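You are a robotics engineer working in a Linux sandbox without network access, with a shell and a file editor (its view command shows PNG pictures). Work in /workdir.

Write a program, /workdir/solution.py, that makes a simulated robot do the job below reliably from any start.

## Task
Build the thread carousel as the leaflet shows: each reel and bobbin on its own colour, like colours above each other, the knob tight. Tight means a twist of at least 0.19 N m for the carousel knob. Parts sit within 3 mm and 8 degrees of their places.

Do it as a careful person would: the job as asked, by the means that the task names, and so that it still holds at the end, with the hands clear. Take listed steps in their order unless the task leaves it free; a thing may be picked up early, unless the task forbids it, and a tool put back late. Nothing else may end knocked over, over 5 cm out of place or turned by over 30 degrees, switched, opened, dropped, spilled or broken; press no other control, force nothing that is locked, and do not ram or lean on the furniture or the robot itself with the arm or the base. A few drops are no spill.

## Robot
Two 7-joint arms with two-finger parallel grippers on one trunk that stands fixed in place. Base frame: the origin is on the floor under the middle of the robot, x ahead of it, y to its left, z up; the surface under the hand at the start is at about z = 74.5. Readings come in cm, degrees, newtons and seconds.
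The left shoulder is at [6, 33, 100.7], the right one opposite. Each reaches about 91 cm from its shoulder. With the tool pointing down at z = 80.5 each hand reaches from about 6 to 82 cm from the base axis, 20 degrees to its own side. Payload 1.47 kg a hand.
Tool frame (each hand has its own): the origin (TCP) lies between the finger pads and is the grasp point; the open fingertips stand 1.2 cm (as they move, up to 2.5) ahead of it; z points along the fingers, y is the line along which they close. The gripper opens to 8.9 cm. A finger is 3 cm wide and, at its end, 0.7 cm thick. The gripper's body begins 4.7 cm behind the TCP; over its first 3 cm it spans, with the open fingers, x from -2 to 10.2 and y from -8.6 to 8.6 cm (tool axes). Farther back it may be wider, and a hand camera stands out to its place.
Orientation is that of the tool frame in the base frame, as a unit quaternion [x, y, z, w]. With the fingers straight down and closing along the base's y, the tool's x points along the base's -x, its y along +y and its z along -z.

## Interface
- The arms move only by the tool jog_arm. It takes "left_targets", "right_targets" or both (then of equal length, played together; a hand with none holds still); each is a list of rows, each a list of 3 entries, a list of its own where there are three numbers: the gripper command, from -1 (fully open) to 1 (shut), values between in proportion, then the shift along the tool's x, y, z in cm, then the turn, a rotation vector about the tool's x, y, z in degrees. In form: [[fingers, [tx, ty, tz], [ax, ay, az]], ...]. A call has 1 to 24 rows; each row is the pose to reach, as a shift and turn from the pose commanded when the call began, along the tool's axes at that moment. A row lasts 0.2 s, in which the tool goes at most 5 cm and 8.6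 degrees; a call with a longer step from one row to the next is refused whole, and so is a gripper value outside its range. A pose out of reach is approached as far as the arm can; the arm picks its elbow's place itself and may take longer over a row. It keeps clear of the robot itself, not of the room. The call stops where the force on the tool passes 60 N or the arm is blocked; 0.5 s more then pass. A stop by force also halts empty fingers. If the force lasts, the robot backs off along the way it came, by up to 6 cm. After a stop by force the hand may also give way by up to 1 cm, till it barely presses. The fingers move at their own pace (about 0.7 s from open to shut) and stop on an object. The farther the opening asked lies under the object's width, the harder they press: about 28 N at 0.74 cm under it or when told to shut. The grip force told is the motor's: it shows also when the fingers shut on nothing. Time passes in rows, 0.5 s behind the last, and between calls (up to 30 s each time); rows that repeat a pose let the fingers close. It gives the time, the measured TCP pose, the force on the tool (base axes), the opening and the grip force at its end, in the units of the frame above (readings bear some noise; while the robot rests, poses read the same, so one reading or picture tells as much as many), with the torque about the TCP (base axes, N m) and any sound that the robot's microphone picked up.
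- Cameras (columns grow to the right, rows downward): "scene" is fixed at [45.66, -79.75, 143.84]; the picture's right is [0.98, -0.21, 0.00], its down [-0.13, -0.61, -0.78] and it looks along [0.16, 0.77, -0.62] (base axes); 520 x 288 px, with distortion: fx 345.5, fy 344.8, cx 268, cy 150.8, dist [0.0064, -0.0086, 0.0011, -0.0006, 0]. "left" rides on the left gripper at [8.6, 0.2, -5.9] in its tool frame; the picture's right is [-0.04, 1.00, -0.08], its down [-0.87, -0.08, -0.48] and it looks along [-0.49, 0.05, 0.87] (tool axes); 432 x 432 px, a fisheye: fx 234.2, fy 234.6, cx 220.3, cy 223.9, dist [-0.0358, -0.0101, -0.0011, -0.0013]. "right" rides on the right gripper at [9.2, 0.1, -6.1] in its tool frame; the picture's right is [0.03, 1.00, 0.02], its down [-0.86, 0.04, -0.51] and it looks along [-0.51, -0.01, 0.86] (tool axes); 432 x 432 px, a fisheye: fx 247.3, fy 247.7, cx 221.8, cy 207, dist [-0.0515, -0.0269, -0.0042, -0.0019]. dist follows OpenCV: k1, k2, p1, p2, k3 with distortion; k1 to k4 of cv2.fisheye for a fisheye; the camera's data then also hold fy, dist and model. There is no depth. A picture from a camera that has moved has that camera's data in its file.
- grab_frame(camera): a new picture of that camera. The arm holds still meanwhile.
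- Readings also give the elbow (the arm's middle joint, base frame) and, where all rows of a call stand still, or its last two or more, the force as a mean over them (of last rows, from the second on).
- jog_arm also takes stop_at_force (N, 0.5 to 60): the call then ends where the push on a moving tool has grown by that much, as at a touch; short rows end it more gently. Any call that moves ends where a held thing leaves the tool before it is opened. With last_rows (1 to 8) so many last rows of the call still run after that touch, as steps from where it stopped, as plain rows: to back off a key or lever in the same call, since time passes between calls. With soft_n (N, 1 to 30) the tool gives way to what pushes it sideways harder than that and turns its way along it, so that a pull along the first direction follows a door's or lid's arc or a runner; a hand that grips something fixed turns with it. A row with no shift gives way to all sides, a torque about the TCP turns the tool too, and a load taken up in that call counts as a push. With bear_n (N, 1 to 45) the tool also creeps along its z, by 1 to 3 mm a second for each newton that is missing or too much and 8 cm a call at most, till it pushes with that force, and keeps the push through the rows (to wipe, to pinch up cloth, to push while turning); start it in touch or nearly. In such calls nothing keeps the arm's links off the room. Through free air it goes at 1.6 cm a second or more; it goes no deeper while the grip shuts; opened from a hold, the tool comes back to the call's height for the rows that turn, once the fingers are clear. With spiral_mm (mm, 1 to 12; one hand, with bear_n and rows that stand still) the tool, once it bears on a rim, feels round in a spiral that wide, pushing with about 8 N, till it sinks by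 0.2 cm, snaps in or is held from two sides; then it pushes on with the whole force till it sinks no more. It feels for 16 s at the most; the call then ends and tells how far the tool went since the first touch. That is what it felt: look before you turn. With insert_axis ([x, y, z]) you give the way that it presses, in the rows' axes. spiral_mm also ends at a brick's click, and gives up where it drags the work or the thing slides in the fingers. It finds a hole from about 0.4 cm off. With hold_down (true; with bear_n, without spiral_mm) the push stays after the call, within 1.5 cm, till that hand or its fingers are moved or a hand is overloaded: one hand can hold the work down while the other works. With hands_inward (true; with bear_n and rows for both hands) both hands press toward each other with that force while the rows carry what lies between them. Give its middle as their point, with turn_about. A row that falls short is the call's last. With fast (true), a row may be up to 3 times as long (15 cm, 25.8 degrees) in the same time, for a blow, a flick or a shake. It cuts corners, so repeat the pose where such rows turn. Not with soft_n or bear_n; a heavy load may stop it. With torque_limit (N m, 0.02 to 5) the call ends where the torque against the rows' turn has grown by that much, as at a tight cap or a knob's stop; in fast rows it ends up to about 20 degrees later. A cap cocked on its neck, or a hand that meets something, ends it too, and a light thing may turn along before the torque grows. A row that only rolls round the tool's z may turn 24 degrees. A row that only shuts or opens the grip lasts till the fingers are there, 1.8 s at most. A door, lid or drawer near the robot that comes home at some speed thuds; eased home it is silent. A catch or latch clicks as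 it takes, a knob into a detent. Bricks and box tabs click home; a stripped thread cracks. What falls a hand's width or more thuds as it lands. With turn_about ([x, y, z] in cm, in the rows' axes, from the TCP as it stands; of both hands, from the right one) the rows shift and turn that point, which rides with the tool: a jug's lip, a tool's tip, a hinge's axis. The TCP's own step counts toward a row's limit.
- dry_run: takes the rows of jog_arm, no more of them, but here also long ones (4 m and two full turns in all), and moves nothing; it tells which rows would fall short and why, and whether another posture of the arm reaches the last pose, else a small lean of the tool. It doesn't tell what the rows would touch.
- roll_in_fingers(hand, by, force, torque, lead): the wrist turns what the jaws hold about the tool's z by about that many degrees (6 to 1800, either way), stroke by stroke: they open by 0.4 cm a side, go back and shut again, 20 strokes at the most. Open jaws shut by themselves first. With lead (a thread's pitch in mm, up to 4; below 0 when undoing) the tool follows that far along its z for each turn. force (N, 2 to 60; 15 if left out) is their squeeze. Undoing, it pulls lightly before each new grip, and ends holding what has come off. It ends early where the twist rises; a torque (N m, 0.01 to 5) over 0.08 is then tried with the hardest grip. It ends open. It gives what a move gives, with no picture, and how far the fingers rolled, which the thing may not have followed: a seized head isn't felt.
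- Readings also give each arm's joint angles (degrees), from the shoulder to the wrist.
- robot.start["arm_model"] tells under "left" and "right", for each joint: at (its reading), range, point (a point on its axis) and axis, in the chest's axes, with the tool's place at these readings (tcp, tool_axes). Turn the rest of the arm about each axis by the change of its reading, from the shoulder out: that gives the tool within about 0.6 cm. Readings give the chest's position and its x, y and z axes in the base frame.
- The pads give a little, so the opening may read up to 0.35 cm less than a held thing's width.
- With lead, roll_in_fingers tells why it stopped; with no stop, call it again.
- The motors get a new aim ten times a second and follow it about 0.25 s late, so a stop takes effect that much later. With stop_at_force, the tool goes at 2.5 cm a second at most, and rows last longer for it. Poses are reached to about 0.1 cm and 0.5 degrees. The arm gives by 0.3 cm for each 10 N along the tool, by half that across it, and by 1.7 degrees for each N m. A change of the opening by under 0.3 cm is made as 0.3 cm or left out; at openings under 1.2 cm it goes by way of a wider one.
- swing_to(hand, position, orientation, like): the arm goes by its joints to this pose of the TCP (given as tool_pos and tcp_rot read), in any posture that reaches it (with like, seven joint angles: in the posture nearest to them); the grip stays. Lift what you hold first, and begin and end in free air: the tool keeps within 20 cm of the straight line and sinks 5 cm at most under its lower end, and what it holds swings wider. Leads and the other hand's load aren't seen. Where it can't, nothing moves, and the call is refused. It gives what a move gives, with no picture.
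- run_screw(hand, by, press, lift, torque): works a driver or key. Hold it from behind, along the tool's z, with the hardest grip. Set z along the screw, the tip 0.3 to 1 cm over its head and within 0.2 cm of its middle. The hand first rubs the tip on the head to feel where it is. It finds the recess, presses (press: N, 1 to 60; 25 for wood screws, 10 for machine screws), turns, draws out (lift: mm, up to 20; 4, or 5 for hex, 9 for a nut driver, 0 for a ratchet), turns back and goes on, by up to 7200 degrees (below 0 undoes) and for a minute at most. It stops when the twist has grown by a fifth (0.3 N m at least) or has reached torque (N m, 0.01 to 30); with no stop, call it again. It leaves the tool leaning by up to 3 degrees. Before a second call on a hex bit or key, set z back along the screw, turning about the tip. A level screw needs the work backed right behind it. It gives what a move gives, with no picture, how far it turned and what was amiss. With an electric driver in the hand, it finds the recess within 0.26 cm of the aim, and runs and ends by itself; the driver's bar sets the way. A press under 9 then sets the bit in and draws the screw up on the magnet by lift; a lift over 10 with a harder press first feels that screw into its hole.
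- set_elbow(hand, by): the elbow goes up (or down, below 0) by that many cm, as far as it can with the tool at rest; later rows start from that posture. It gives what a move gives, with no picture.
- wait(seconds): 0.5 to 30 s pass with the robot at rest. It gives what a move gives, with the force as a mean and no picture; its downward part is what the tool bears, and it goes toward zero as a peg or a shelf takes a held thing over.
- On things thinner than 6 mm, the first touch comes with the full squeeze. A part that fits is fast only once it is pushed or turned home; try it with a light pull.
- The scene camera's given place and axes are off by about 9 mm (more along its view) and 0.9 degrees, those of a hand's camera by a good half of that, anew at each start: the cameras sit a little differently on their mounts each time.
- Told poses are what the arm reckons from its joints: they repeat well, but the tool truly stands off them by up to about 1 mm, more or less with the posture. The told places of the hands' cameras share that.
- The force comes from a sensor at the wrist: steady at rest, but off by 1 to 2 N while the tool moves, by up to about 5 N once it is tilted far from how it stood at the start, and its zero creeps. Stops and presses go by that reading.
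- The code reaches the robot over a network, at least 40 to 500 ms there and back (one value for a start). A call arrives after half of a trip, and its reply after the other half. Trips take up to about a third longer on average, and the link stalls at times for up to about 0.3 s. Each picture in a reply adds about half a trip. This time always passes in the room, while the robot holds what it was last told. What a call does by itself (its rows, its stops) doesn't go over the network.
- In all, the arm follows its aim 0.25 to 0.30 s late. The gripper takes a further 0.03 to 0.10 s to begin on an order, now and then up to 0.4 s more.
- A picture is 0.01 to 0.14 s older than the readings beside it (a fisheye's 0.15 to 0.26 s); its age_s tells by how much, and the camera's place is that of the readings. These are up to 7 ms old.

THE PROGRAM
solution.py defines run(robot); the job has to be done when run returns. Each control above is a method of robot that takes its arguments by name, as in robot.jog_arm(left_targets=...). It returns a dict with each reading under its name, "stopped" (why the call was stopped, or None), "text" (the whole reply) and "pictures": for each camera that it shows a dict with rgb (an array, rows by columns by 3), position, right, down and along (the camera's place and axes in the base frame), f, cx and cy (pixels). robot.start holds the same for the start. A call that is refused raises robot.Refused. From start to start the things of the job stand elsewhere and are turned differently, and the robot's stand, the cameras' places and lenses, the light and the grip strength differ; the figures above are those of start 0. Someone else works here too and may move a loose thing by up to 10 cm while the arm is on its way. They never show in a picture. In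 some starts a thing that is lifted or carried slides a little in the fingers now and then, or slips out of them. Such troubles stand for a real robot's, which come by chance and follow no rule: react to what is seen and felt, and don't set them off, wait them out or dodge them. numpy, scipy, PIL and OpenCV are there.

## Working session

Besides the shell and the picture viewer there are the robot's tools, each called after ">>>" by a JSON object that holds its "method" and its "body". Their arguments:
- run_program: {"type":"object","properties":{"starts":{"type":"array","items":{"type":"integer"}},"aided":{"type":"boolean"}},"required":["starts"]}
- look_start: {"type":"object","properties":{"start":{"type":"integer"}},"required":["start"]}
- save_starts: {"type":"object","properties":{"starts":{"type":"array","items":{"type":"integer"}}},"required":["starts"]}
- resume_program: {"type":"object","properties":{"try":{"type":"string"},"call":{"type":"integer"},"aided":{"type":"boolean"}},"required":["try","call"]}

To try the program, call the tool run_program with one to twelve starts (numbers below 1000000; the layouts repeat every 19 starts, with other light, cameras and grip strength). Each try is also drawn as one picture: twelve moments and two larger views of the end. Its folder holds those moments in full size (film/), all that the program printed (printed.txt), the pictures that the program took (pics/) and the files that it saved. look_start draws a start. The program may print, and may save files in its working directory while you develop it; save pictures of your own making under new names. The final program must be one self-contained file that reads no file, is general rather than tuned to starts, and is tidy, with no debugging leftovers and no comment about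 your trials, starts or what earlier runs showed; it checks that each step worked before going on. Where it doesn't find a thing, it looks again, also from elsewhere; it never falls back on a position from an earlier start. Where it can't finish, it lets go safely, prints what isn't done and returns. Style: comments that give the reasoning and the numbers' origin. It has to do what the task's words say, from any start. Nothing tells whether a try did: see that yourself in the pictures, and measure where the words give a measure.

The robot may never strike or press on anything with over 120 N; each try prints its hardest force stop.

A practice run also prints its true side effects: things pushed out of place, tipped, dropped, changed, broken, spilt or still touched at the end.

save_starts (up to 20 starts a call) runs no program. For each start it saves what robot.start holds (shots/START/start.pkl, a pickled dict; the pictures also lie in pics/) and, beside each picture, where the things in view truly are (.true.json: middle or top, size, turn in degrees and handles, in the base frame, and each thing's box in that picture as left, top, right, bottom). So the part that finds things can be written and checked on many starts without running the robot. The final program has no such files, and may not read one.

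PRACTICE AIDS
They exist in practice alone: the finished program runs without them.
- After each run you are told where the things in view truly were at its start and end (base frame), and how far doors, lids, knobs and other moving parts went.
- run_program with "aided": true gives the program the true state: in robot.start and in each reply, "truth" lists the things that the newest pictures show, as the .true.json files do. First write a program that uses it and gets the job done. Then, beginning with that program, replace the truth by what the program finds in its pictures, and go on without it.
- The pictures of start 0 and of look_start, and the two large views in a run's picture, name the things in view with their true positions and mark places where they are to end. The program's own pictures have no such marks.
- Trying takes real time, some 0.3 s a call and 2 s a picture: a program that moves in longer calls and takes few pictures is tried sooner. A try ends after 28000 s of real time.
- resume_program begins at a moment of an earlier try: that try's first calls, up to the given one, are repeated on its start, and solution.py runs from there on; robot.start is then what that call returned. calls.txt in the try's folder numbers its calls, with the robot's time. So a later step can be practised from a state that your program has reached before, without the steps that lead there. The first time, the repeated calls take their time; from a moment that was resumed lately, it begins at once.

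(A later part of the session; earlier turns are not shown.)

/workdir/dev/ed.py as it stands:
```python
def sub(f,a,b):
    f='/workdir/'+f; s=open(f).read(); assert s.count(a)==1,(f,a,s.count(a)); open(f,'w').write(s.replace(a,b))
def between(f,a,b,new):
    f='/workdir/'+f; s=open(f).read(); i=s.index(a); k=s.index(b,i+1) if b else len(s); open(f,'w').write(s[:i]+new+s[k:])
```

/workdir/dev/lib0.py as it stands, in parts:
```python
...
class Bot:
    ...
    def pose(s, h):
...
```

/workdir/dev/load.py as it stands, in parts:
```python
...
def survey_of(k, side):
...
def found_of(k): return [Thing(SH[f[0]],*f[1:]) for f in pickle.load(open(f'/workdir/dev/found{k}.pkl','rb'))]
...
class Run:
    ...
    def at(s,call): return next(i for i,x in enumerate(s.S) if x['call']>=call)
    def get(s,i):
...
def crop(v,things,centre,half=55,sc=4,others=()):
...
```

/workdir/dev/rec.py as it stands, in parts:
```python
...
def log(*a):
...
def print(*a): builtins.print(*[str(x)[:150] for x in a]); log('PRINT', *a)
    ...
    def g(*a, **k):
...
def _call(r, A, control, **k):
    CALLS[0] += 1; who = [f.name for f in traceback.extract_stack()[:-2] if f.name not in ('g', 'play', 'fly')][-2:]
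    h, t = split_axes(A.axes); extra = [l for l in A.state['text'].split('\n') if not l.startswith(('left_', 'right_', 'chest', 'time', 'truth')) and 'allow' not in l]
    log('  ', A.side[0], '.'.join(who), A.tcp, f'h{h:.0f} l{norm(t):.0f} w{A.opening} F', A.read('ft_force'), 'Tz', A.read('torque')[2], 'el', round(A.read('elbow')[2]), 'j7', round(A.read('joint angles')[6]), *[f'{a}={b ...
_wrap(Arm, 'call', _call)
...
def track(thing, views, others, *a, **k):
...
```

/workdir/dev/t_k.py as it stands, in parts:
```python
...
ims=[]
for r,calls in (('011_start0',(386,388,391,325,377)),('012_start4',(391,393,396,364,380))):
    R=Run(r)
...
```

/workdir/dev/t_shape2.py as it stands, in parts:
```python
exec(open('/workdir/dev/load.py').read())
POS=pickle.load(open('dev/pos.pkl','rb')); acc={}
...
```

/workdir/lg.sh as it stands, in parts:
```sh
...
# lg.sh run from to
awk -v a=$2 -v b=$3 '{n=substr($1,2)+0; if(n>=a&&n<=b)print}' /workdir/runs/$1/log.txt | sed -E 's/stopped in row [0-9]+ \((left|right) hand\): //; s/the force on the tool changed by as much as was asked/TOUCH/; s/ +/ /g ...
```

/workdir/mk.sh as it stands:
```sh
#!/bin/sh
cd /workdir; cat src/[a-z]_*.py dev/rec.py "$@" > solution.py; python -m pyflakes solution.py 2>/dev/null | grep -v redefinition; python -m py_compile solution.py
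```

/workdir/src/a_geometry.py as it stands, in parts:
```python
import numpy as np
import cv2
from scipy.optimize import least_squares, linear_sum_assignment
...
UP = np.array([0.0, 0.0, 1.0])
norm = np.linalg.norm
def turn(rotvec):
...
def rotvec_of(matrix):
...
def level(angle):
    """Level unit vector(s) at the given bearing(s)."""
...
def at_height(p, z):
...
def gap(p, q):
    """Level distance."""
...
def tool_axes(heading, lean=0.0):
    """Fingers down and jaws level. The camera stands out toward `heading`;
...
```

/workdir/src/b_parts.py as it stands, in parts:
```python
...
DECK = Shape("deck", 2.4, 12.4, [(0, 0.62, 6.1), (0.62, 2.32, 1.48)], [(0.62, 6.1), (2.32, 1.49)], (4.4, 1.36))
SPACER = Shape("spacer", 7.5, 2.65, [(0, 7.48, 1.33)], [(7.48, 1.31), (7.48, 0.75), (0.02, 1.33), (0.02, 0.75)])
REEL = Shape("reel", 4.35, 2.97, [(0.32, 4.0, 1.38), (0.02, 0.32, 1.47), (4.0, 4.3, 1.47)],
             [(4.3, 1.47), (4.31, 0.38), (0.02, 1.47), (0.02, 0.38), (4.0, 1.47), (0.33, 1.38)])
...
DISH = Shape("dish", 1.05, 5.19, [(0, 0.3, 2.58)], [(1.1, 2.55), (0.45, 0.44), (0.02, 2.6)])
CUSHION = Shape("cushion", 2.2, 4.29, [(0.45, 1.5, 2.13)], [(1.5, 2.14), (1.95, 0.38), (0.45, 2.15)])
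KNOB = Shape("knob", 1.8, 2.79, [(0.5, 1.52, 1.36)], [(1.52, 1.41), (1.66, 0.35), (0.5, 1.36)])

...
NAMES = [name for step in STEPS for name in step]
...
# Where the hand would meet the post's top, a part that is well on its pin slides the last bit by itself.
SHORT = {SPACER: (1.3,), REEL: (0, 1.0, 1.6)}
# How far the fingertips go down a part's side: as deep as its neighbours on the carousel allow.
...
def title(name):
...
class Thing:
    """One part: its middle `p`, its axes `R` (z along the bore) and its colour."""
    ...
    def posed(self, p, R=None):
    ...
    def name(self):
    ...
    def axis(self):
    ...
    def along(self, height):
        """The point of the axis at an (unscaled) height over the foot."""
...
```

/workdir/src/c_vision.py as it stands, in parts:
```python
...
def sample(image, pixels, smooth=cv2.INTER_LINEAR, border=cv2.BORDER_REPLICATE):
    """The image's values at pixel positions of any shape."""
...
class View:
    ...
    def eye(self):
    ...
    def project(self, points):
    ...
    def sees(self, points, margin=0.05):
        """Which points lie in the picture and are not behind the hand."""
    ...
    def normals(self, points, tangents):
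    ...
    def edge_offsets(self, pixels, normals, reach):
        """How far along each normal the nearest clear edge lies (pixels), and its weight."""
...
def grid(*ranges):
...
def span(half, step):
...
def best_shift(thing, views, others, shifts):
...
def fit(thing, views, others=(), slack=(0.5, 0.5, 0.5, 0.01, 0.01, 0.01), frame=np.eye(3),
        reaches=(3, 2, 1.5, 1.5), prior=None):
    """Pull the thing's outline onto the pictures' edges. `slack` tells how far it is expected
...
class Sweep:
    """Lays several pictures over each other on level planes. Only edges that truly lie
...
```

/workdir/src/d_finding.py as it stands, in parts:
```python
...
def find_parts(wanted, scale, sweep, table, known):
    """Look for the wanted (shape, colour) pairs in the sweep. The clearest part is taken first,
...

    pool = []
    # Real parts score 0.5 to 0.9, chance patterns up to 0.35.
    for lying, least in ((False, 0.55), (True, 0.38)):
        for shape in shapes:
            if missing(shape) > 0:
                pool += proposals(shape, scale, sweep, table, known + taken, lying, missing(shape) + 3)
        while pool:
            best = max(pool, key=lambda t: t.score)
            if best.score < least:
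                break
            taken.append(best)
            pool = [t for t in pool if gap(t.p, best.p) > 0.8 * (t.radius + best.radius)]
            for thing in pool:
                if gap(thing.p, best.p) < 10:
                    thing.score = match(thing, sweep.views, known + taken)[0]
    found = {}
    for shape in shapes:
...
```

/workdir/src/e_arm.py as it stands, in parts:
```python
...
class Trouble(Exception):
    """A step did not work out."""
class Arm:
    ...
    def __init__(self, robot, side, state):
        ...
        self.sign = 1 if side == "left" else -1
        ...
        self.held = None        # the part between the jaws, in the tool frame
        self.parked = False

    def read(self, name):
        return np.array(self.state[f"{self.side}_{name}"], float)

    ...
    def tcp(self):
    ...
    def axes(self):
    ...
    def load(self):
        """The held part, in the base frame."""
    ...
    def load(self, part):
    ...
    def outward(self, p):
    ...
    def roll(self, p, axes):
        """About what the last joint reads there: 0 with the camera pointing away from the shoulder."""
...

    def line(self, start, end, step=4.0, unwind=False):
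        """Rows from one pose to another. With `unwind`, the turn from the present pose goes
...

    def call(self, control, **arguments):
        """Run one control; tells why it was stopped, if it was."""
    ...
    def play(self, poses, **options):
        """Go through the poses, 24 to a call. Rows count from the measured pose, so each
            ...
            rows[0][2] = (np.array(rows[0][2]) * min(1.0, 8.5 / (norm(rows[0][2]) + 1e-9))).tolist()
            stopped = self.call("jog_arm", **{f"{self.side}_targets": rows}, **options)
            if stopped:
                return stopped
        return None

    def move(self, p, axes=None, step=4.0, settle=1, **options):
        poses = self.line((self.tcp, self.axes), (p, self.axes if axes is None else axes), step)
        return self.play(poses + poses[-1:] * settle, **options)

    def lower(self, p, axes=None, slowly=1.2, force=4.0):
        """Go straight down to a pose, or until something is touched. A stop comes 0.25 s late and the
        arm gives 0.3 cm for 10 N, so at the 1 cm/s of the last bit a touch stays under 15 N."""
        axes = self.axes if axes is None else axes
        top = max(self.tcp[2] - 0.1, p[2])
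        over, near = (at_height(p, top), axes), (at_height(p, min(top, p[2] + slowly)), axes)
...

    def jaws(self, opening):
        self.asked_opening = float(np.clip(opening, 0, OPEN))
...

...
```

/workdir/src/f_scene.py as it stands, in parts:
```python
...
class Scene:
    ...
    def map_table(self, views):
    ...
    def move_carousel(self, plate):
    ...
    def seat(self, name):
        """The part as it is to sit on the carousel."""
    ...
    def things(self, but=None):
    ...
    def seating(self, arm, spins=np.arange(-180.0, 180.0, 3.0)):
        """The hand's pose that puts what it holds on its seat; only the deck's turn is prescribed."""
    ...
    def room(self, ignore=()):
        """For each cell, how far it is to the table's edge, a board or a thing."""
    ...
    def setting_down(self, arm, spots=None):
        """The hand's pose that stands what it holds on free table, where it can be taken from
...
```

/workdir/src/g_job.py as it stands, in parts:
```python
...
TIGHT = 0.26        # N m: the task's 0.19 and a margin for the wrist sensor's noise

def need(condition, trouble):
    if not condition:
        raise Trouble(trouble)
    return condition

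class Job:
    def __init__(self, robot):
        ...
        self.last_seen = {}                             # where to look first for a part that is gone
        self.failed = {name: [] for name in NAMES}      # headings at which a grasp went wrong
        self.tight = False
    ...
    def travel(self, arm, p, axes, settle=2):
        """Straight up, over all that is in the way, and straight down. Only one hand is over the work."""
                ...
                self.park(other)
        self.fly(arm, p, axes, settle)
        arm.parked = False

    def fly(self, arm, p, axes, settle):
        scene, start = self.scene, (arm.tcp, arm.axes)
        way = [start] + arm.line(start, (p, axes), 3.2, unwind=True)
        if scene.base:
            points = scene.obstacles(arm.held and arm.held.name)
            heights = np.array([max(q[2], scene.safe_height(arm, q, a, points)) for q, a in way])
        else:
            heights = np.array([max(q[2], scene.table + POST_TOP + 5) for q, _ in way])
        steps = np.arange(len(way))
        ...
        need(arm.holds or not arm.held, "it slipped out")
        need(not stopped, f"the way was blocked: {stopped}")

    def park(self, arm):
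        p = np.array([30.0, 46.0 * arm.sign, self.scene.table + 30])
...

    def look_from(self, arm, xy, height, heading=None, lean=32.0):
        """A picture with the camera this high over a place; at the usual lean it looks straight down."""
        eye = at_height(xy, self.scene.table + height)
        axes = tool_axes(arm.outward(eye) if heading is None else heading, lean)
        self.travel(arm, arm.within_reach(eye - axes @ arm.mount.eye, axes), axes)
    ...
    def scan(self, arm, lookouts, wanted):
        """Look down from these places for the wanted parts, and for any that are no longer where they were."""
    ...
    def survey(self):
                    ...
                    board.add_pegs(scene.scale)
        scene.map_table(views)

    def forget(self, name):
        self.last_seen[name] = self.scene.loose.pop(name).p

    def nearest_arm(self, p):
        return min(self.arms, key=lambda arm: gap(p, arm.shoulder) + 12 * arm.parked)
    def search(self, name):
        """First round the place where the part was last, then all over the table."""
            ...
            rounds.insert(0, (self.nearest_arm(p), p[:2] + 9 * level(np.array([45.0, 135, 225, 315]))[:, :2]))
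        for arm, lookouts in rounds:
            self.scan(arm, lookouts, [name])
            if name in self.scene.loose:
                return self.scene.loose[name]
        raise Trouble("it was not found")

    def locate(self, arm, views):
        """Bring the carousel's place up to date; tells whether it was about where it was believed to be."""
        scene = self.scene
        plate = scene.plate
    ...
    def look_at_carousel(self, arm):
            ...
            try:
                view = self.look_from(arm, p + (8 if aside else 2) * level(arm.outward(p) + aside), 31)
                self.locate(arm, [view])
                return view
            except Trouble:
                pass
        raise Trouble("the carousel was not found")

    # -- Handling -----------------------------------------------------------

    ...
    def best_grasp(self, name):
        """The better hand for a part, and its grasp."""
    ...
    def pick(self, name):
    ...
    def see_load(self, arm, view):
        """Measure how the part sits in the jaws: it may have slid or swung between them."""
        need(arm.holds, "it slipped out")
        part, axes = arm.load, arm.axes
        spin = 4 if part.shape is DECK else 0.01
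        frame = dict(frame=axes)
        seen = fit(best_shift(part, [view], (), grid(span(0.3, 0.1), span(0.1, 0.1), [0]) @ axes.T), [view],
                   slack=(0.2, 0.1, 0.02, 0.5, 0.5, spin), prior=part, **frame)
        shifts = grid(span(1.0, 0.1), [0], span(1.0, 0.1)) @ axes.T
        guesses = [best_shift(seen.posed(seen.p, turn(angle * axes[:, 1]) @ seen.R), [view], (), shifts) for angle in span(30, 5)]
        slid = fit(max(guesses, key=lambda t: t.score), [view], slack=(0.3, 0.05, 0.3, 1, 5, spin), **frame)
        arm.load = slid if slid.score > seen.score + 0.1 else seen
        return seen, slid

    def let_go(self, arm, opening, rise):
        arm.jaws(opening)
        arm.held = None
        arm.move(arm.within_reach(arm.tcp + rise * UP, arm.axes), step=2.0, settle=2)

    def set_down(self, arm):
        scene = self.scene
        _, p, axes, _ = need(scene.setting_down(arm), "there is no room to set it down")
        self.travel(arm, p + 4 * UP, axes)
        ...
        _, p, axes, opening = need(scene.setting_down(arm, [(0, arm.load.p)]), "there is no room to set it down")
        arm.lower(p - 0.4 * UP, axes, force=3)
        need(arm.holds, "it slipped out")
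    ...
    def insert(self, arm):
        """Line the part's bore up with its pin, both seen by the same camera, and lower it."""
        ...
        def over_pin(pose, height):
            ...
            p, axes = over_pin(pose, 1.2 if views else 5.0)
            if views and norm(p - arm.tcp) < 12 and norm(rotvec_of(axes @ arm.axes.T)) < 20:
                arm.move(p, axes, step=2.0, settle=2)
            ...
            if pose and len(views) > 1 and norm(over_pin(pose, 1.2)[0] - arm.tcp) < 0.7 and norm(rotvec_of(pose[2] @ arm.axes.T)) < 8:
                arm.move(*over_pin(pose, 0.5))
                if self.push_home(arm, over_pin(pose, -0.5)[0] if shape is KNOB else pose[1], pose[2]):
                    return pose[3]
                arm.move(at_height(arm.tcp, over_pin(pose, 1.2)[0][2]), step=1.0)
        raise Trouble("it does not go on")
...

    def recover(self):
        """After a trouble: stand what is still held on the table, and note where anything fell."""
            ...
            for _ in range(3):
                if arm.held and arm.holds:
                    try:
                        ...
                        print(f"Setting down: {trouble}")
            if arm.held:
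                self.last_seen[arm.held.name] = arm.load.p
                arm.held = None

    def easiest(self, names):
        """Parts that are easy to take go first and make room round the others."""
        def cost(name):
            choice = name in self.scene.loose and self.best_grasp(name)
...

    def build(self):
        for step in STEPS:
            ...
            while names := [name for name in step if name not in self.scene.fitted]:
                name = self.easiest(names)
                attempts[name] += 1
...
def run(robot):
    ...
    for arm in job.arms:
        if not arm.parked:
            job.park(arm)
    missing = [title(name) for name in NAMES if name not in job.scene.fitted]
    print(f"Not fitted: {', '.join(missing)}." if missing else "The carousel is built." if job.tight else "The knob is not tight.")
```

View /workdir/dev/o.png

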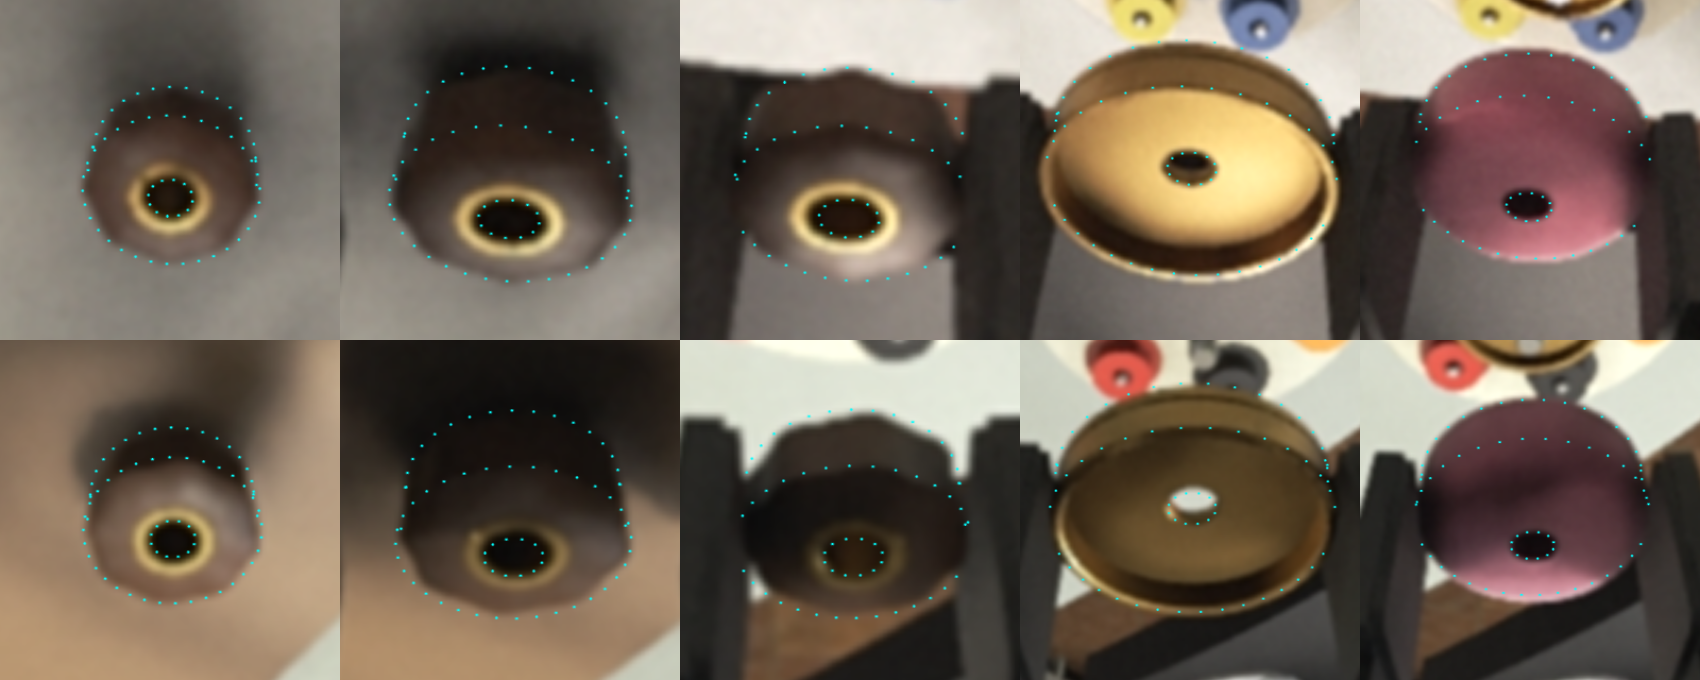

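```bash
cd /workdir && cat dev/t_shape2.py; cat > dev/t_k2.py <<'E'
exec(open('/workdir/dev/load.py').read())
def circle(views,c,r):
    x=np.r_[c,r]; a=np.arange(0,360,10.)
    for it in range(6):
        A=[];B=[]
        for v in views:
            P=x[:3]+x[3]*level(a); ok=v.sees(P); px,n=v.normals(P,level(a+90)); o,w=v.edge_offsets(px,n,2 if it<3 else 1.5); w=w*ok
            sl=np.stack([((v.project(P+.01*e)-px)*n).sum(1)/.01 for e in np.eye(3)],1)
            A.append(np.c_[sl,(sl*level(a)).sum(1)]*w[:,None]); B.append(o*w)
        x=x+np.linalg.lstsq(np.vstack(A),np.hstack(B),rcond=None)[0]
    return x
for r,calls,sh,rings in (('011_start0',(386,388),KNOB,[(1.66,.35),(1.66,.6)]),('012_start4',(391,393),KNOB,[(1.66,.35),(1.66,.6)]),
   ('011_start0',(336,338),CUSHION,[(1.95,.38)]),('011_start0',(372,374),CUSHION,[(1.95,.38)]),('012_start4',(375,377),CUSHION,[(1.95,.38)]),
   ('011_start0',(320,322),DISH,[(1.1,2.58),(1.1,2.4),(.45,.44)]),('012_start4',(359,361),DISH,[(1.1,2.58),(1.1,2.4),(.45,.44)])):
    R=Run(r); G=[R.get(R.at(c)) for c in calls]; V=[g[2] for g in G]; S=G[1][0].scene; t=S.loose[(sh,None)]
    for h,rad in rings:
        x=circle(V,t.along(h),rad*t.scale); print(r,sh.name,(h,rad),'->',f'h {(x[2]-t.along(0)[2])/t.scale:.2f} r {x[3]/t.scale:.2f}','off',(x[:3]-t.p)@V[0].axes[:,:2])
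E
python dev/t_k2.py
```

```text
exec(open('/workdir/dev/load.py').read())
POS=pickle.load(open('dev/pos.pkl','rb')); acc={}
Hh=np.arange(-.5,2.9,.04); Rr=np.arange(.15,3,.03)
for k in range(0,19):
    V,s,tz,b=survey_of(k,'right'); V=V[-6:]
    for sh in (DISH,CUSHION,KNOB,DECK):
        f=Thing(sh,s,*POS[k][sh.name]); z=f.along(0)[2]-tz; f=f.posed(f.p+UP*((0.8 if z>.35 else 0)-z),np.eye(3))
        for v in V:
            if gap(v.eye,f.p)>24 or not v.sees(f.p[None],1.5)[0]: continue
            toward=bearing(v.eye-f.p)
            for n,off in ((sh.name,0),)+((('deckrim',4.5),) if sh is DECK else ()):
              for nm,ang in (('near',toward+np.arange(-70,71,14.)),('far',toward+180+np.arange(-70,71,14.))):
                P=f.along(0)+s*(Hh[:,None,None,None]*UP+(off+Rr[None,:,None,None])*level(ang))
                px,nr=v.normals(P,np.broadcast_to(level(ang+90),P.shape))
                a=acc.setdefault((n,nm),[0,0]); a[0]=a[0]+v.support(px,nr).mean(2); a[1]+=1
ims=[]
for (n,nm),(a,c) in sorted(acc.items()):
    a=a/c; im=cv2.applyColorMap(np.clip(a*290,0,255).astype(np.uint8),cv2.COLORMAP_TURBO)[::-1,:,::-1]
    ims.append(im); pk=(a>=cv2.dilate(a.astype(np.float32),np.ones((7,7)))-1e-6)&(a>.25)
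    print(n,nm,c,[(round(Hh[i],2),round(Rr[j],2),round(float(a[i,j]),2)) for i,j in zip(*np.nonzero(pk))])
mont(ims,'view/m2.png',cols=10,sc=1.9,rot=False)
a=cv2.imread('view/m.png');b=cv2.imread('view/m2.png'); cv2.imwrite('view/m.png',np.vstack([a,cv2.resize(b,(a.shape[1],b.shape[0]))]))
011_start0 knob (1.66, 0.35) -> h 1.75 r 0.43 off [0.06 0.01]
011_start0 knob (1.66, 0.6) -> h 1.19 r 0.57 off [-0.47 -0.02]
012_start4 knob (1.66, 0.35) -> h 1.50 r 0.44 off [-0.13  0.04]
012_start4 knob (1.66, 0.6) -> h 2.03 r 0.50 off [ 0.39 -0.04]
011_start0 cushion (1.95, 0.38) -> h 1.99 r 0.41 off [-0.03  0.02]
011_start0 cushion (1.95, 0.38) -> h 2.10 r 0.41 off [0.06 0.01]
012_start4 cushion (1.95, 0.38) -> h 1.95 r 0.41 off [-0.03  0.01]
011_start0 dish (1.1, 2.58) -> h 1.34 r 2.45 off [0.18 0.  ]
011_start0 dish (1.1, 2.4) -> h 1.34 r 2.45 off [ 0.19 -0.01]
011_start0 dish (0.45, 0.44) -> h 0.54 r 0.47 off [ 0.02 -0.01]
012_start4 dish (1.1, 2.58) -> h 1.25 r 2.50 off [0.17 0.02]
012_start4 dish (1.1, 2.4) -> h 1.29 r 2.38 off [0.07 0.05]
012_start4 dish (0.45, 0.44) -> h 0.32 r 0.48 off [-0.07  0.07]
```

```bash
cd /workdir && cat > dev/t_k3.py <<'E'
exec(open('/workdir/dev/load.py').read())
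POS=pickle.load(open('dev/pos.pkl','rb')); D=[]
for k in range(19):
    V,s,tz,b=survey_of(k,'right'); V=V[-6:]
    f=Thing(KNOB,s,*POS[k]['knob']); z=f.along(0)[2]-tz; f=f.posed(f.p+UP*((0.8 if z>.35 else 0)-z),np.eye(3))
    D.append(([v for v in V if gap(v.eye,f.p)<24 and v.sees(f.p[None],1.5)[0]],f,k))
for r,calls in (('011_start0',(386,388)),('012_start4',(391,393))):
    R=Run(r); G=[R.get(R.at(c)) for c in calls]; D.append(([g[2] for g in G],G[1][0].scene.loose[(KNOB,None)],r))
from scipy.optimize import minimize
a=level(np.arange(0,360,10.)); out=[]
for V,f,n in D:
    if len(V)<2: continue
    def cost(x): return -np.mean([np.log(sample(v.rgb,v.project(x[:3]+x[3]*a),cv2.INTER_CUBIC)[:,:2].sum(1)+20).mean() for v in V])
    x0=np.r_[f.along(1.66),.53]; x=minimize(cost,x0,method='Nelder-Mead',options=dict(initial_simplex=np.vstack([x0,x0+.08*np.eye(4)]),xatol=.003)).x
    out.append([(x[2]-f.along(0)[2])/f.scale,x[3]/f.scale]); 
    if isinstance(n,str): print(n,np.array(out[-1]),(x[:3]-f.p)@V[0].axes[:,:2])
print(np.array(out).T, np.median(out,0))
E
python dev/t_k3.py
```

```text
011_start0 [1.7  0.54] [-0.    0.01]
012_start4 [1.55 0.55] [-0.1   0.03]
[[1.59 1.69 1.73 1.52 1.37 1.53 1.51 1.47 2.02 1.64 1.54 1.65 1.75 1.7  1.23 1.7  1.55]
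 [0.59 0.58 0.58 0.88 0.57 0.58 0.59 0.6  3.67 0.57 0.86 0.58 0.56 0.55 0.61 0.54 0.55]] [1.59 0.58]
```

```bash
cd /workdir && cat > /tmp/e.py <<'E'
exec(open('/workdir/dev/ed.py').read())
sub('src/b_parts.py','[(1.52, 1.41), (1.66, 0.35), (0.5, 1.36)])','[(1.52, 1.39), (1.64, 0.43), (0.5, 1.34), (1.64, 0.68)])')
sub('src/e_arm.py','''        self.parked = False

''','''        self.parked = False
        self.cramped = False    # a move fell short

''')
sub('src/e_arm.py','''    def line(self, start''','''    def plain_posture(self, p, axes):
        """Joint angles with the elbow up and in line with the hand, which leave each joint the most room."""
        return np.array([-self.sign * self.outward(p), 0, 0, 110, 0, 70, self.sign * self.roll(p, axes)])

    @property
    def tangled(self):
        """Left to itself, the arm winds its twisting joints up against each other."""
        twists = (self.read("joint angles") - self.plain_posture(self.tcp, self.axes))[[0, 2, 4]]
        return np.abs(twists).max() > 100

    def line(self, start''')
between('src/e_arm.py','''            stopped = self.call("jog_arm"''','''    def move(''','''            stopped = self.call("jog_arm", **{f"{self.side}_targets": rows}, **options)
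            if stopped:
                return stopped
            p, axes = poses[first:first + 24][-1]
            if "out of reach" in self.state["text"] and norm(p - self.tcp) + norm(rotvec_of(axes @ self.axes.T)) / 5 > 0.4:
                self.cramped = True
                return "the arm does not reach"
        return None

''')
sub('src/e_arm.py','''    def jaws(self''','''    def press(self, force, **options):
        return self.play([(self.tcp, self.axes)] * 4, bear_n=force, **options)

    def jaws(self''')

G='src/g_job.py'
sub(G,'''        self.failed = {''','''        self.lost = set()                               # parts that a search did not turn up
        self.failed = {''')
between(G,'''        self.fly(arm, p, axes, settle)
''','''    def fly(''','''        arm.parked = False
        for _ in range(2):
            if arm.cramped or (arm.tangled and not arm.held):
                self.untangle(arm)
            stopped = self.fly(arm, p, axes, settle)
            if not arm.cramped:
                break
        need(not stopped, f"the way was blocked: {stopped}")

''')
between(G,'''        need(not stopped, f"the way was blocked: {stopped}")

    def park''','''    def park(''','''        return stopped

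    def untangle(self, arm):
        """Swing back to the plain posture, so high that the hand clears the post however it turns on the way."""
        p = np.array([46.0, 18.0 * arm.sign, self.scene.table + 34])
        axes = tool_axes(arm.outward(p) + np.clip(arm.roll(arm.tcp, arm.axes), -120, 120))
        self.fly(arm, p, axes, 0)
        arm.cramped = False
        arm.call("swing_to", hand=arm.side, position=p.tolist(), like=arm.plain_posture(p, axes).tolist(),
                 orientation=Rotation.from_matrix(axes).as_quat().tolist())

''')
between(G,'''    def look_from(''','''        axes = tool_axes(arm.outward(eye)''','''    def look_from(self, arm, xy, height, heading=None, lean=None):
        """A picture with the camera this high over a place. At a lean of 32 degrees it looks straight
        down; near the shoulder that would put the hand in line with the forearm, where the wrist flips."""
        eye = at_height(xy, self.scene.table + height)
        lean = np.clip(gap(eye, arm.shoulder) - 28, 10, 32) if lean is None else lean
''')
between(G,'''        for arm, lookouts in rounds:''','''    def locate(''','''        for arm, lookouts in rounds:
            self.scan(arm, lookouts, [name])
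            if name in self.scene.loose:
                self.lost.discard(name)
                return self.scene.loose[name]
        self.lost.add(name)
        raise Trouble("it was not found")

''')
sub(G,'''    # -- Handling ---''','''    def is_seated(self, arm, name):
        """Whether the part shows on its seat, from where the hand is or else from above."""
        scene = self.scene
        for look in (arm.look, lambda: self.look_at_carousel(arm)):
            view = look()
            plate = track(scene.plate, [view], scene.things(scene.plate.name))
            if plate.score > 0.5:
                scene.move_carousel(plate)
            if track(scene.seat(name), [view], scene.things(name), 0.2).score > 0.4:
                return True
        return False

    # -- Handling ---''')
between(G,'''        part, axes = arm.load, arm.axes
        spin = 4''','''    def let_go(''','''        part, axes = arm.load, arm.axes
        turns = (0.5, 2, 4) if part.shape is DECK else (0.01,) * 3

        def best_pose(shifts, angles):
            guesses = [best_shift(part.posed(part.p, turn(angle * axes[:, 1]) @ part.R), [view], (), shifts @ axes.T)
                       for angle in angles]
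            best = guesses[np.argmax([guess.score for guess in guesses] - 0.004 * np.abs(angles))]
            return fit(best, [view], slack=(0.1, 0.1, 0.001) + turns, frame=axes, reaches=(1.5,) * 3)

        # One picture confuses depth with distance, so a large slide is believed only on clear evidence.
        near = best_pose(grid(span(0.4, 0.05), span(0.1, 0.05), [0]), span(8 * (part.shape in (SPACER, REEL)), 2))
        far = best_pose(grid(span(1.0, 0.1), [0], span(1.0, 0.1)), span(30, 5))
        arm.load = far if far.score > near.score + 0.2 else near
        return near, far

''')
between(G,'''        _, p, axes, _ = need(scene.setting_down(arm)''','''        arm.lower(p - 0.4''','''        pose = need(scene.setting_down(arm), "there is no room to set it down")
        self.travel(arm, pose[1] + 4 * UP, pose[2])
        self.see_load(arm, arm.look())
        _, p, axes, opening = scene.setting_down(arm, [(0, arm.load.p)]) or pose
''')
sub(G,'''            if views and norm(p - arm.tcp) < 12 and''','''            if views and not arm.cramped and norm(p - arm.tcp) < 12 and''')
between(G,'''                arm.move(*over_pin(pose, 0.5))''','''    def recover(''','''                if not arm.move(*over_pin(pose, 0.5)) and self.push_home(arm, pose[1], pose[2]):
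                    return pose[3]
                arm.move(at_height(arm.tcp, over_pin(pose, 1.2)[0][2]), step=1.0)
        raise Trouble("it does not go on")

    def push_home(self, arm, p, axes):
        """Lower the part onto its seat. Where it catches, press it gently with a hand that gives
        way; where it has landed on the pin or on the post's shoulder, feel for the way in."""
        home = p[2] + (0.35 if arm.held.shape is KNOB else 0.5)
        arm.lower(p - 0.2 * UP, axes, slowly=20)
        for _ in range(3):
            height = arm.tcp[2]
            for way in ({"soft_n": 2}, {"spiral_mm": 3}):
                need(arm.holds, "it slipped out")
                if arm.tcp[2] < home:
                    return True
                arm.press(5, **way)
            if arm.tcp[2] > max(home, height - 0.2):
                break
        return False

    def tighten(self, arm):
        """The knob takes five to six turns; a call makes two or three."""
        for _ in range(6):
            stopped = arm.call("roll_in_fingers", hand=arm.side, by=1800, torque=TIGHT, lead=PITCH)
            need(arm.opening > arm.held.width - 0.7, "it came off the post")
            if stopped and "torque asked" in stopped:
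                self.tight = True
                return

    def fit_part(self, name):
        scene = self.scene
        arm = self.pick(name)
        if arm.held.axis[2] > -0.97 or not scene.seating(arm):
            self.set_down(arm)
            return
        opening = arm.held.width + 0.7
        try:
            self.insert(arm)
        except Trouble:
            # What slips out right over its pin may have slid down it.
            if arm.holds or gap(arm.load.p, scene.seat(name).p) > 1:
                raise
        else:
            if name[0] is KNOB:
                self.tighten(arm)
        self.last_seen[name] = arm.load.p
        self.let_go(arm, opening, 4)
        need(self.is_seated(arm, name), "it is not on its seat")
        if name[0] is DECK:
            scene.deck = scene.seat(name)
        scene.fitted.append(name)

''')
sub(G,'''                    return pose[3]
''','''                    return
''')
sub(G,'''            if arm.held:
                self.last_seen[arm.held.name] = arm.load.p
                arm.held = None
''','''            if arm.held:
                self.last_seen[arm.held.name] = arm.load.p
                if arm.holds:
                    arm.lower(at_height(arm.tcp, self.scene.table), slowly=30, force=3)
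                    self.let_go(arm, arm.held.width + 1.5, 4)
                arm.held = None
''')
sub(G,'''                if arm.held and arm.holds:''','''                if arm.holds:''')
between(G,'''    def easiest(''','''    def build(''','''    def easiest(self, names, attempts):
        """Parts that are easy to take go first and make room round the others. One that has
        just gone astray is looked for at once, since it may lie in the way."""
        def cost(name):
            if name not in self.scene.loose:
                return 100 if name in self.lost else -100
            choice = self.best_grasp(name)
            return (choice[1][0] + 20 * (self.scene.loose[name].tilt > 40) if choice else 100) + attempts[name]

        return min(names, key=cost) if len(names) > 1 else names[0]

''')
sub(G,'self.easiest(names)','self.easiest(names, attempts)')
sub(G,'''

def need(''','''PITCH = 1.25        # mm: the post's 0.8 cm thread is an M8


def need(''')
sub(G,'''        if not arm.parked:
            job.park(arm)
''','''        if not arm.parked:
            with suppress(Trouble):
                job.park(arm)
''')
sub('src/a_geometry.py','import numpy as np\n','from contextlib import suppress\n\nimport numpy as np\n')
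sub(G,'''            try:
                view = self.look_from(arm, p + (8 if aside else 2) * level(arm.outward(p) + aside), 31)
                self.locate(arm, [view])
                return view
            except Trouble:
                pass
''','''            with suppress(Trouble):
                view = self.look_from(arm, p + (8 if aside else 2) * level(arm.outward(p) + aside), 31)
                self.locate(arm, [view])
                return view
''')
E
python /tmp/e.py && sed -n 1,20p src/g_job.py && grep -n "KNOB: 13.9" src/b_parts.py; cat dev/t_det2.py; grep -h "track.*" runs/012_start4/log.txt runs/012_start6/log.txt | awk '{print}' > /dev/null; for r in 012_start4 012_start6; do grep -A3 "fit_part<g" runs/$r/log.txt | grep track | grep -v "track base\|track deck" | sed -E 's/.*track (.*) 1 sc ([0-9.]+).*/\1 \2/' | tr '\n' ',' ; echo; done
```

```text
# ---------------------------------------------------------------------------
# The job
# ---------------------------------------------------------------------------

# Camera places from which each hand sees every bit of its half of the table at least twice.
LOOKOUTS = {"left": [(76, 10), (78, 32), (63, 22), (62, 40), (48, 36), (48, 14)],
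            "right": [(74, -22), (75, -40), (60, -44), (60, -24), (45, -22), (45, -40)]}
MIDDLE_LOOKOUTS = [(38, -12), (38, 10), (54, 12), (56, -12), (70, -10), (68, 6)]
TIGHT = 0.26        # N m: the task's 0.19 and a margin for the wrist sensor's noise
PITCH = 1.25        # mm: the post's 0.8 cm thread is an M8


def need(condition, trouble):
    if not condition:
        raise Trouble(trouble)
    return condition


class Job:
    def __init__(self, robot):
43:SEAT = {SPACER: 1.55, REEL: 1.55, DECK: 9.07, BOBBIN: 9.72, DISH: 11.5, CUSHION: 11.95, KNOB: 13.9}
exec(open('/workdir/dev/load.py').read())
LEFT=[(SPACER,None)]+[(sh,c) for sh in (REEL,BOBBIN) for c in COLOURS]
for k in eval(sys.argv[1]):
    V,s,tz,b=survey_of(k,'left'); t0=time.time(); V=V[-6:]
    F=find_parts(LEFT,s,Sweep(V,(36,-5),(92,56)),tz,[b]); T=truth_things(V[-1].truth,s); E=[]; note=''
    for t in T:
        n=t.name
        if n not in LEFT: continue
        if n not in F: note+=f' MISSING {title(n)} {t.p} {t.true_tilt}'; continue
        f=F[n]; E.append(f.p-t.p)
        if norm(f.p-t.p)>.45 or abs(f.tilt-t.true_tilt)>2 or t.true_tilt>2 or f.score<.48: note+=f' [{title(n)} {norm(f.p-t.p):.2f} t{f.tilt:.0f}/{t.true_tilt} sc {f.score:.2f}]'
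    print(f'{k} {time.time()-t0:.0f}s {np.abs(E).max(0)} {note}',flush=True)
spacer 0.74,orange reel 0.74,green reel 0.67,black reel 0.65,purple reel 0.59,yellow reel 0.72,red reel 0.66,blue reel 0.53,blue bobbin 0.77,black bobbin 0.53,green bobbin 0.79,purple bobbin 0.80,red bobbin 0.80,orange bobbin 0.77,yellow bobbin 0.76,dish 0.57,cushion 0.53,knob 0.11,
spacer 0.84,yellow reel 0.58,blue reel 0.61,green reel 0.80,purple reel 0.64,orange reel 0.64,black reel 0.72,red reel 0.67,red bobbin 0.68,orange bobbin 0.67,blue bobbin 0.65,green bobbin 0.76,
```

```bash
cd /workdir && cat > /tmp/e.py <<'E'
exec(open('/workdir/dev/ed.py').read())
G='src/g_job.py'
sub('src/b_parts.py','KNOB: 13.9}','KNOB: 13.65}')
sub('src/b_parts.py','''SHORT = {SPACER: (1.3,), REEL: (0, 1.0, 1.6)}''','''# The knob stops where its thread begins.
SHORT = {SPACER: (1.3,), REEL: (0, 1.0, 1.6), KNOB: (0.55,)}''')
sub(G,'''        else:
            if name[0] is KNOB:
                self.tighten(arm)
''','''        if name[0] is KNOB:
            self.tighten(arm)
''')
sub(G,'''        for _ in range(6):
            stopped = arm.call("roll_in''','''        if not arm.holds:
            arm.jaws(arm.held.width + 1.5)
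            arm.lower(arm.tcp + self.scene.seat(arm.held.name).p + SHORT[KNOB][0] * UP - arm.load.p)
        for _ in range(6):
            stopped = arm.call("roll_in''')
E
python /tmp/e.py; cat > dev/t_det3.py <<'E'
exec(open('/workdir/dev/load.py').read())
POS=pickle.load(open('dev/pos.pkl','rb')); W=[(s,None) for s in (DISH,CUSHION,KNOB)]; out=[]
for k in eval(sys.argv[1]):
    V,s,tz,b=survey_of(k,'right'); V=V[-6:]; deck=Thing(DECK,s,*POS[k]['deck'])
    F=find_parts(W,s,Sweep(V,(29,-60),(91,-6)),tz,[b,deck])
    out.append(f'{k}:'+' '.join(f'{F[n].score:.2f}'+('!' if gap(F[n].p,POS[k][n[0].name][0])>.4 else '')+(f't{F[n].tilt:.0f}' if F[n].tilt>2 else '') if n in F else 'MISS' for n in W))
print(' | '.join(out))
E
(python dev/t_det3.py "range(0,10)" & python dev/t_det3.py "range(10,19)"; wait); sed -i "s/'el', round(A.read('elbow')\[2\]), 'j7', round(A.read('joint angles')\[6\])/'J' + ','.join(str(round(a)) for a in A.read('joint angles'))/" dev/rec.py; sed -i 's/s\/ j7 -?\[0-9\]+\/\/;/s\/ J[-0-9,]+\/\/;/' lg.sh; cat lg.sh; ./mk.sh
```

```text
10:0.62 0.63 0.43 | 11:0.49 0.78 0.68 | 12:0.58 0.57 0.40!t89 | 13:0.52 0.70 0.68 | 14:0.74 0.63 0.48 | 15:0.53 0.66 0.67 | 16:0.53 0.58 0.64 | 17:0.60 0.68 0.64 | 18:0.57 0.60 0.46
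0:0.57 0.74 0.65 | 1:0.60 0.71 0.49 | 2:0.48 0.60 0.55 | 3:0.52 0.70 0.54 | 4:0.53 0.69 0.58 | 5:0.58 0.67 0.68 | 6:0.72t15 0.64 0.50 | 7:0.58 0.58 0.47 | 8:MISS 0.54 0.60 | 9:0.58 0.69 0.63
#!/bin/sh
# lg.sh run from to
awk -v a=$2 -v b=$3 '{n=substr($1,2)+0; if(n>=a&&n<=b)print}' /workdir/runs/$1/log.txt | sed -E 's/stopped in row [0-9]+ \((left|right) hand\): //; s/the force on the tool changed by as much as was asked/TOUCH/; s/ +/ /g; s/\[ /[/g; s/ \]/]/g; s/ J[-0-9,]+//; s/Tz -?0\.0[01]? //; s/ [0-9]+s\]/]/'| cut -c1-210
```

```bash
cd /workdir && cat > dev/t_k4.py <<'E'
exec(open('/workdir/dev/load.py').read())
POS=pickle.load(open('dev/pos.pkl','rb')); ims=[]
for k,sh in ((12,KNOB),(8,DISH),(10,KNOB)):
    V,s,tz,b=survey_of(k,'right'); V=V[-6:]; t=Thing(sh,s,*POS[k][sh.name]); print(k,t.p,t.tilt,tz,[ (title(f.name),f.p,round(f.tilt)) for f in found_of(k) if f.shape is sh])
    for v in sorted(V,key=lambda v:gap(v.eye,t.p))[:4]: ims.append(crop(v,[t],t.p,40,4))
cv2.imwrite('/workdir/dev/o.png',np.vstack([np.hstack(ims[i:i+4]) for i in (0,4,8)])[...,::-1])
E
python dev/t_k4.py
```

```text
12 [ 67.13 -43.19  76.77] 0.00022777682444167566 75.0490722637382 [('knob', array([ 67.16, -43.15,  76.83]), 10)]
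8 [61.88 -4.38 75.87] 0.00033573067790648655 74.55111030642048 [('dish', array([61.9 , -4.33, 75.91]), 0)]
10 [ 52.82 -33.52  76.67] 0.00011518352625205396 74.91215991057955 [('knob', array([ 52.82, -33.53,  76.65]), 8)]
```

View /workdir/dev/o.png

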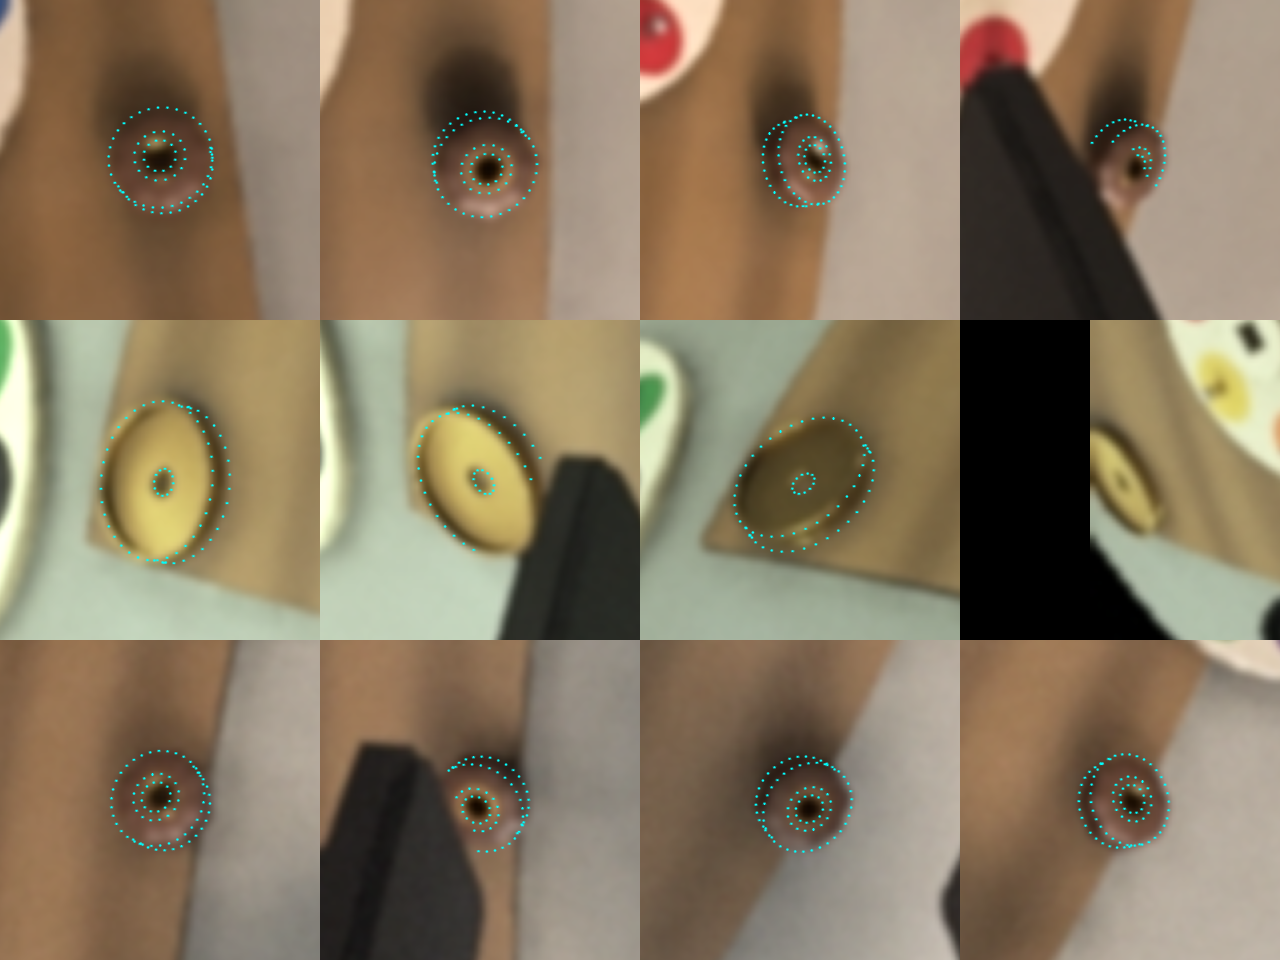

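```bash
cd /workdir && cat > /tmp/e.py <<'E'
exec(open('/workdir/dev/ed.py').read())
G='src/g_job.py'
sub('src/b_parts.py','[(1.52, 1.39), (1.64, 0.43), (0.5, 1.34), (1.64, 0.68)])','[(1.52, 1.41), (1.66, 0.38), (0.5, 1.36)])')
sub(G,'''"right": [(74, -22), (75, -40), (60, -44), (60, -24), (45, -22), (45, -40)]}''','''"right": [(74, -22), (75, -40), (60, -44), (45, -40), (45, -22), (60, -24), (56, -6)]}''')
sub(G,'''        scene.map_table(views)
''','''        scene.map_table(views)
        for name in NAMES:
            if name not in scene.loose:
                with suppress(Trouble):
                    self.search(name)
''')
sub('src/d_finding.py','''            best = max(pool, key=lambda t: t.score)
            if best.score < least:''','''            best = max(pool, key=lambda t: (t.score > least, t.score - 0.05 * (t.tilt > 40)))
            if best.score <= least:''')
E
python /tmp/e.py; sed -i 's/(91,-6)/(91,10)/' dev/t_det3.py; (python dev/t_det3.py "range(0,10)" & python dev/t_det3.py "range(10,19)"; wait); ./mk.sh
```

```text
10:0.62 0.63 0.50 | 11:0.49 0.78 0.78 | 12:0.58 0.57 0.47!t37 | 13:0.52 0.70 0.79 | 14:0.74 0.63 0.56 | 15:0.53 0.66 0.77 | 16:0.53 0.58 0.75 | 17:0.60 0.68 0.73 | 18:0.57 0.60 0.52
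0:0.57 0.74 0.77 | 1:0.60 0.71 0.54 | 2:0.48 0.60 0.62 | 3:0.52 0.70 0.61 | 4:0.53 0.69 0.64 | 5:0.58 0.67 0.79 | 6:0.72t15 0.64 0.55 | 7:0.58 0.58 0.54 | 8:0.61 0.54 0.69 | 9:0.58 0.69 0.68
```

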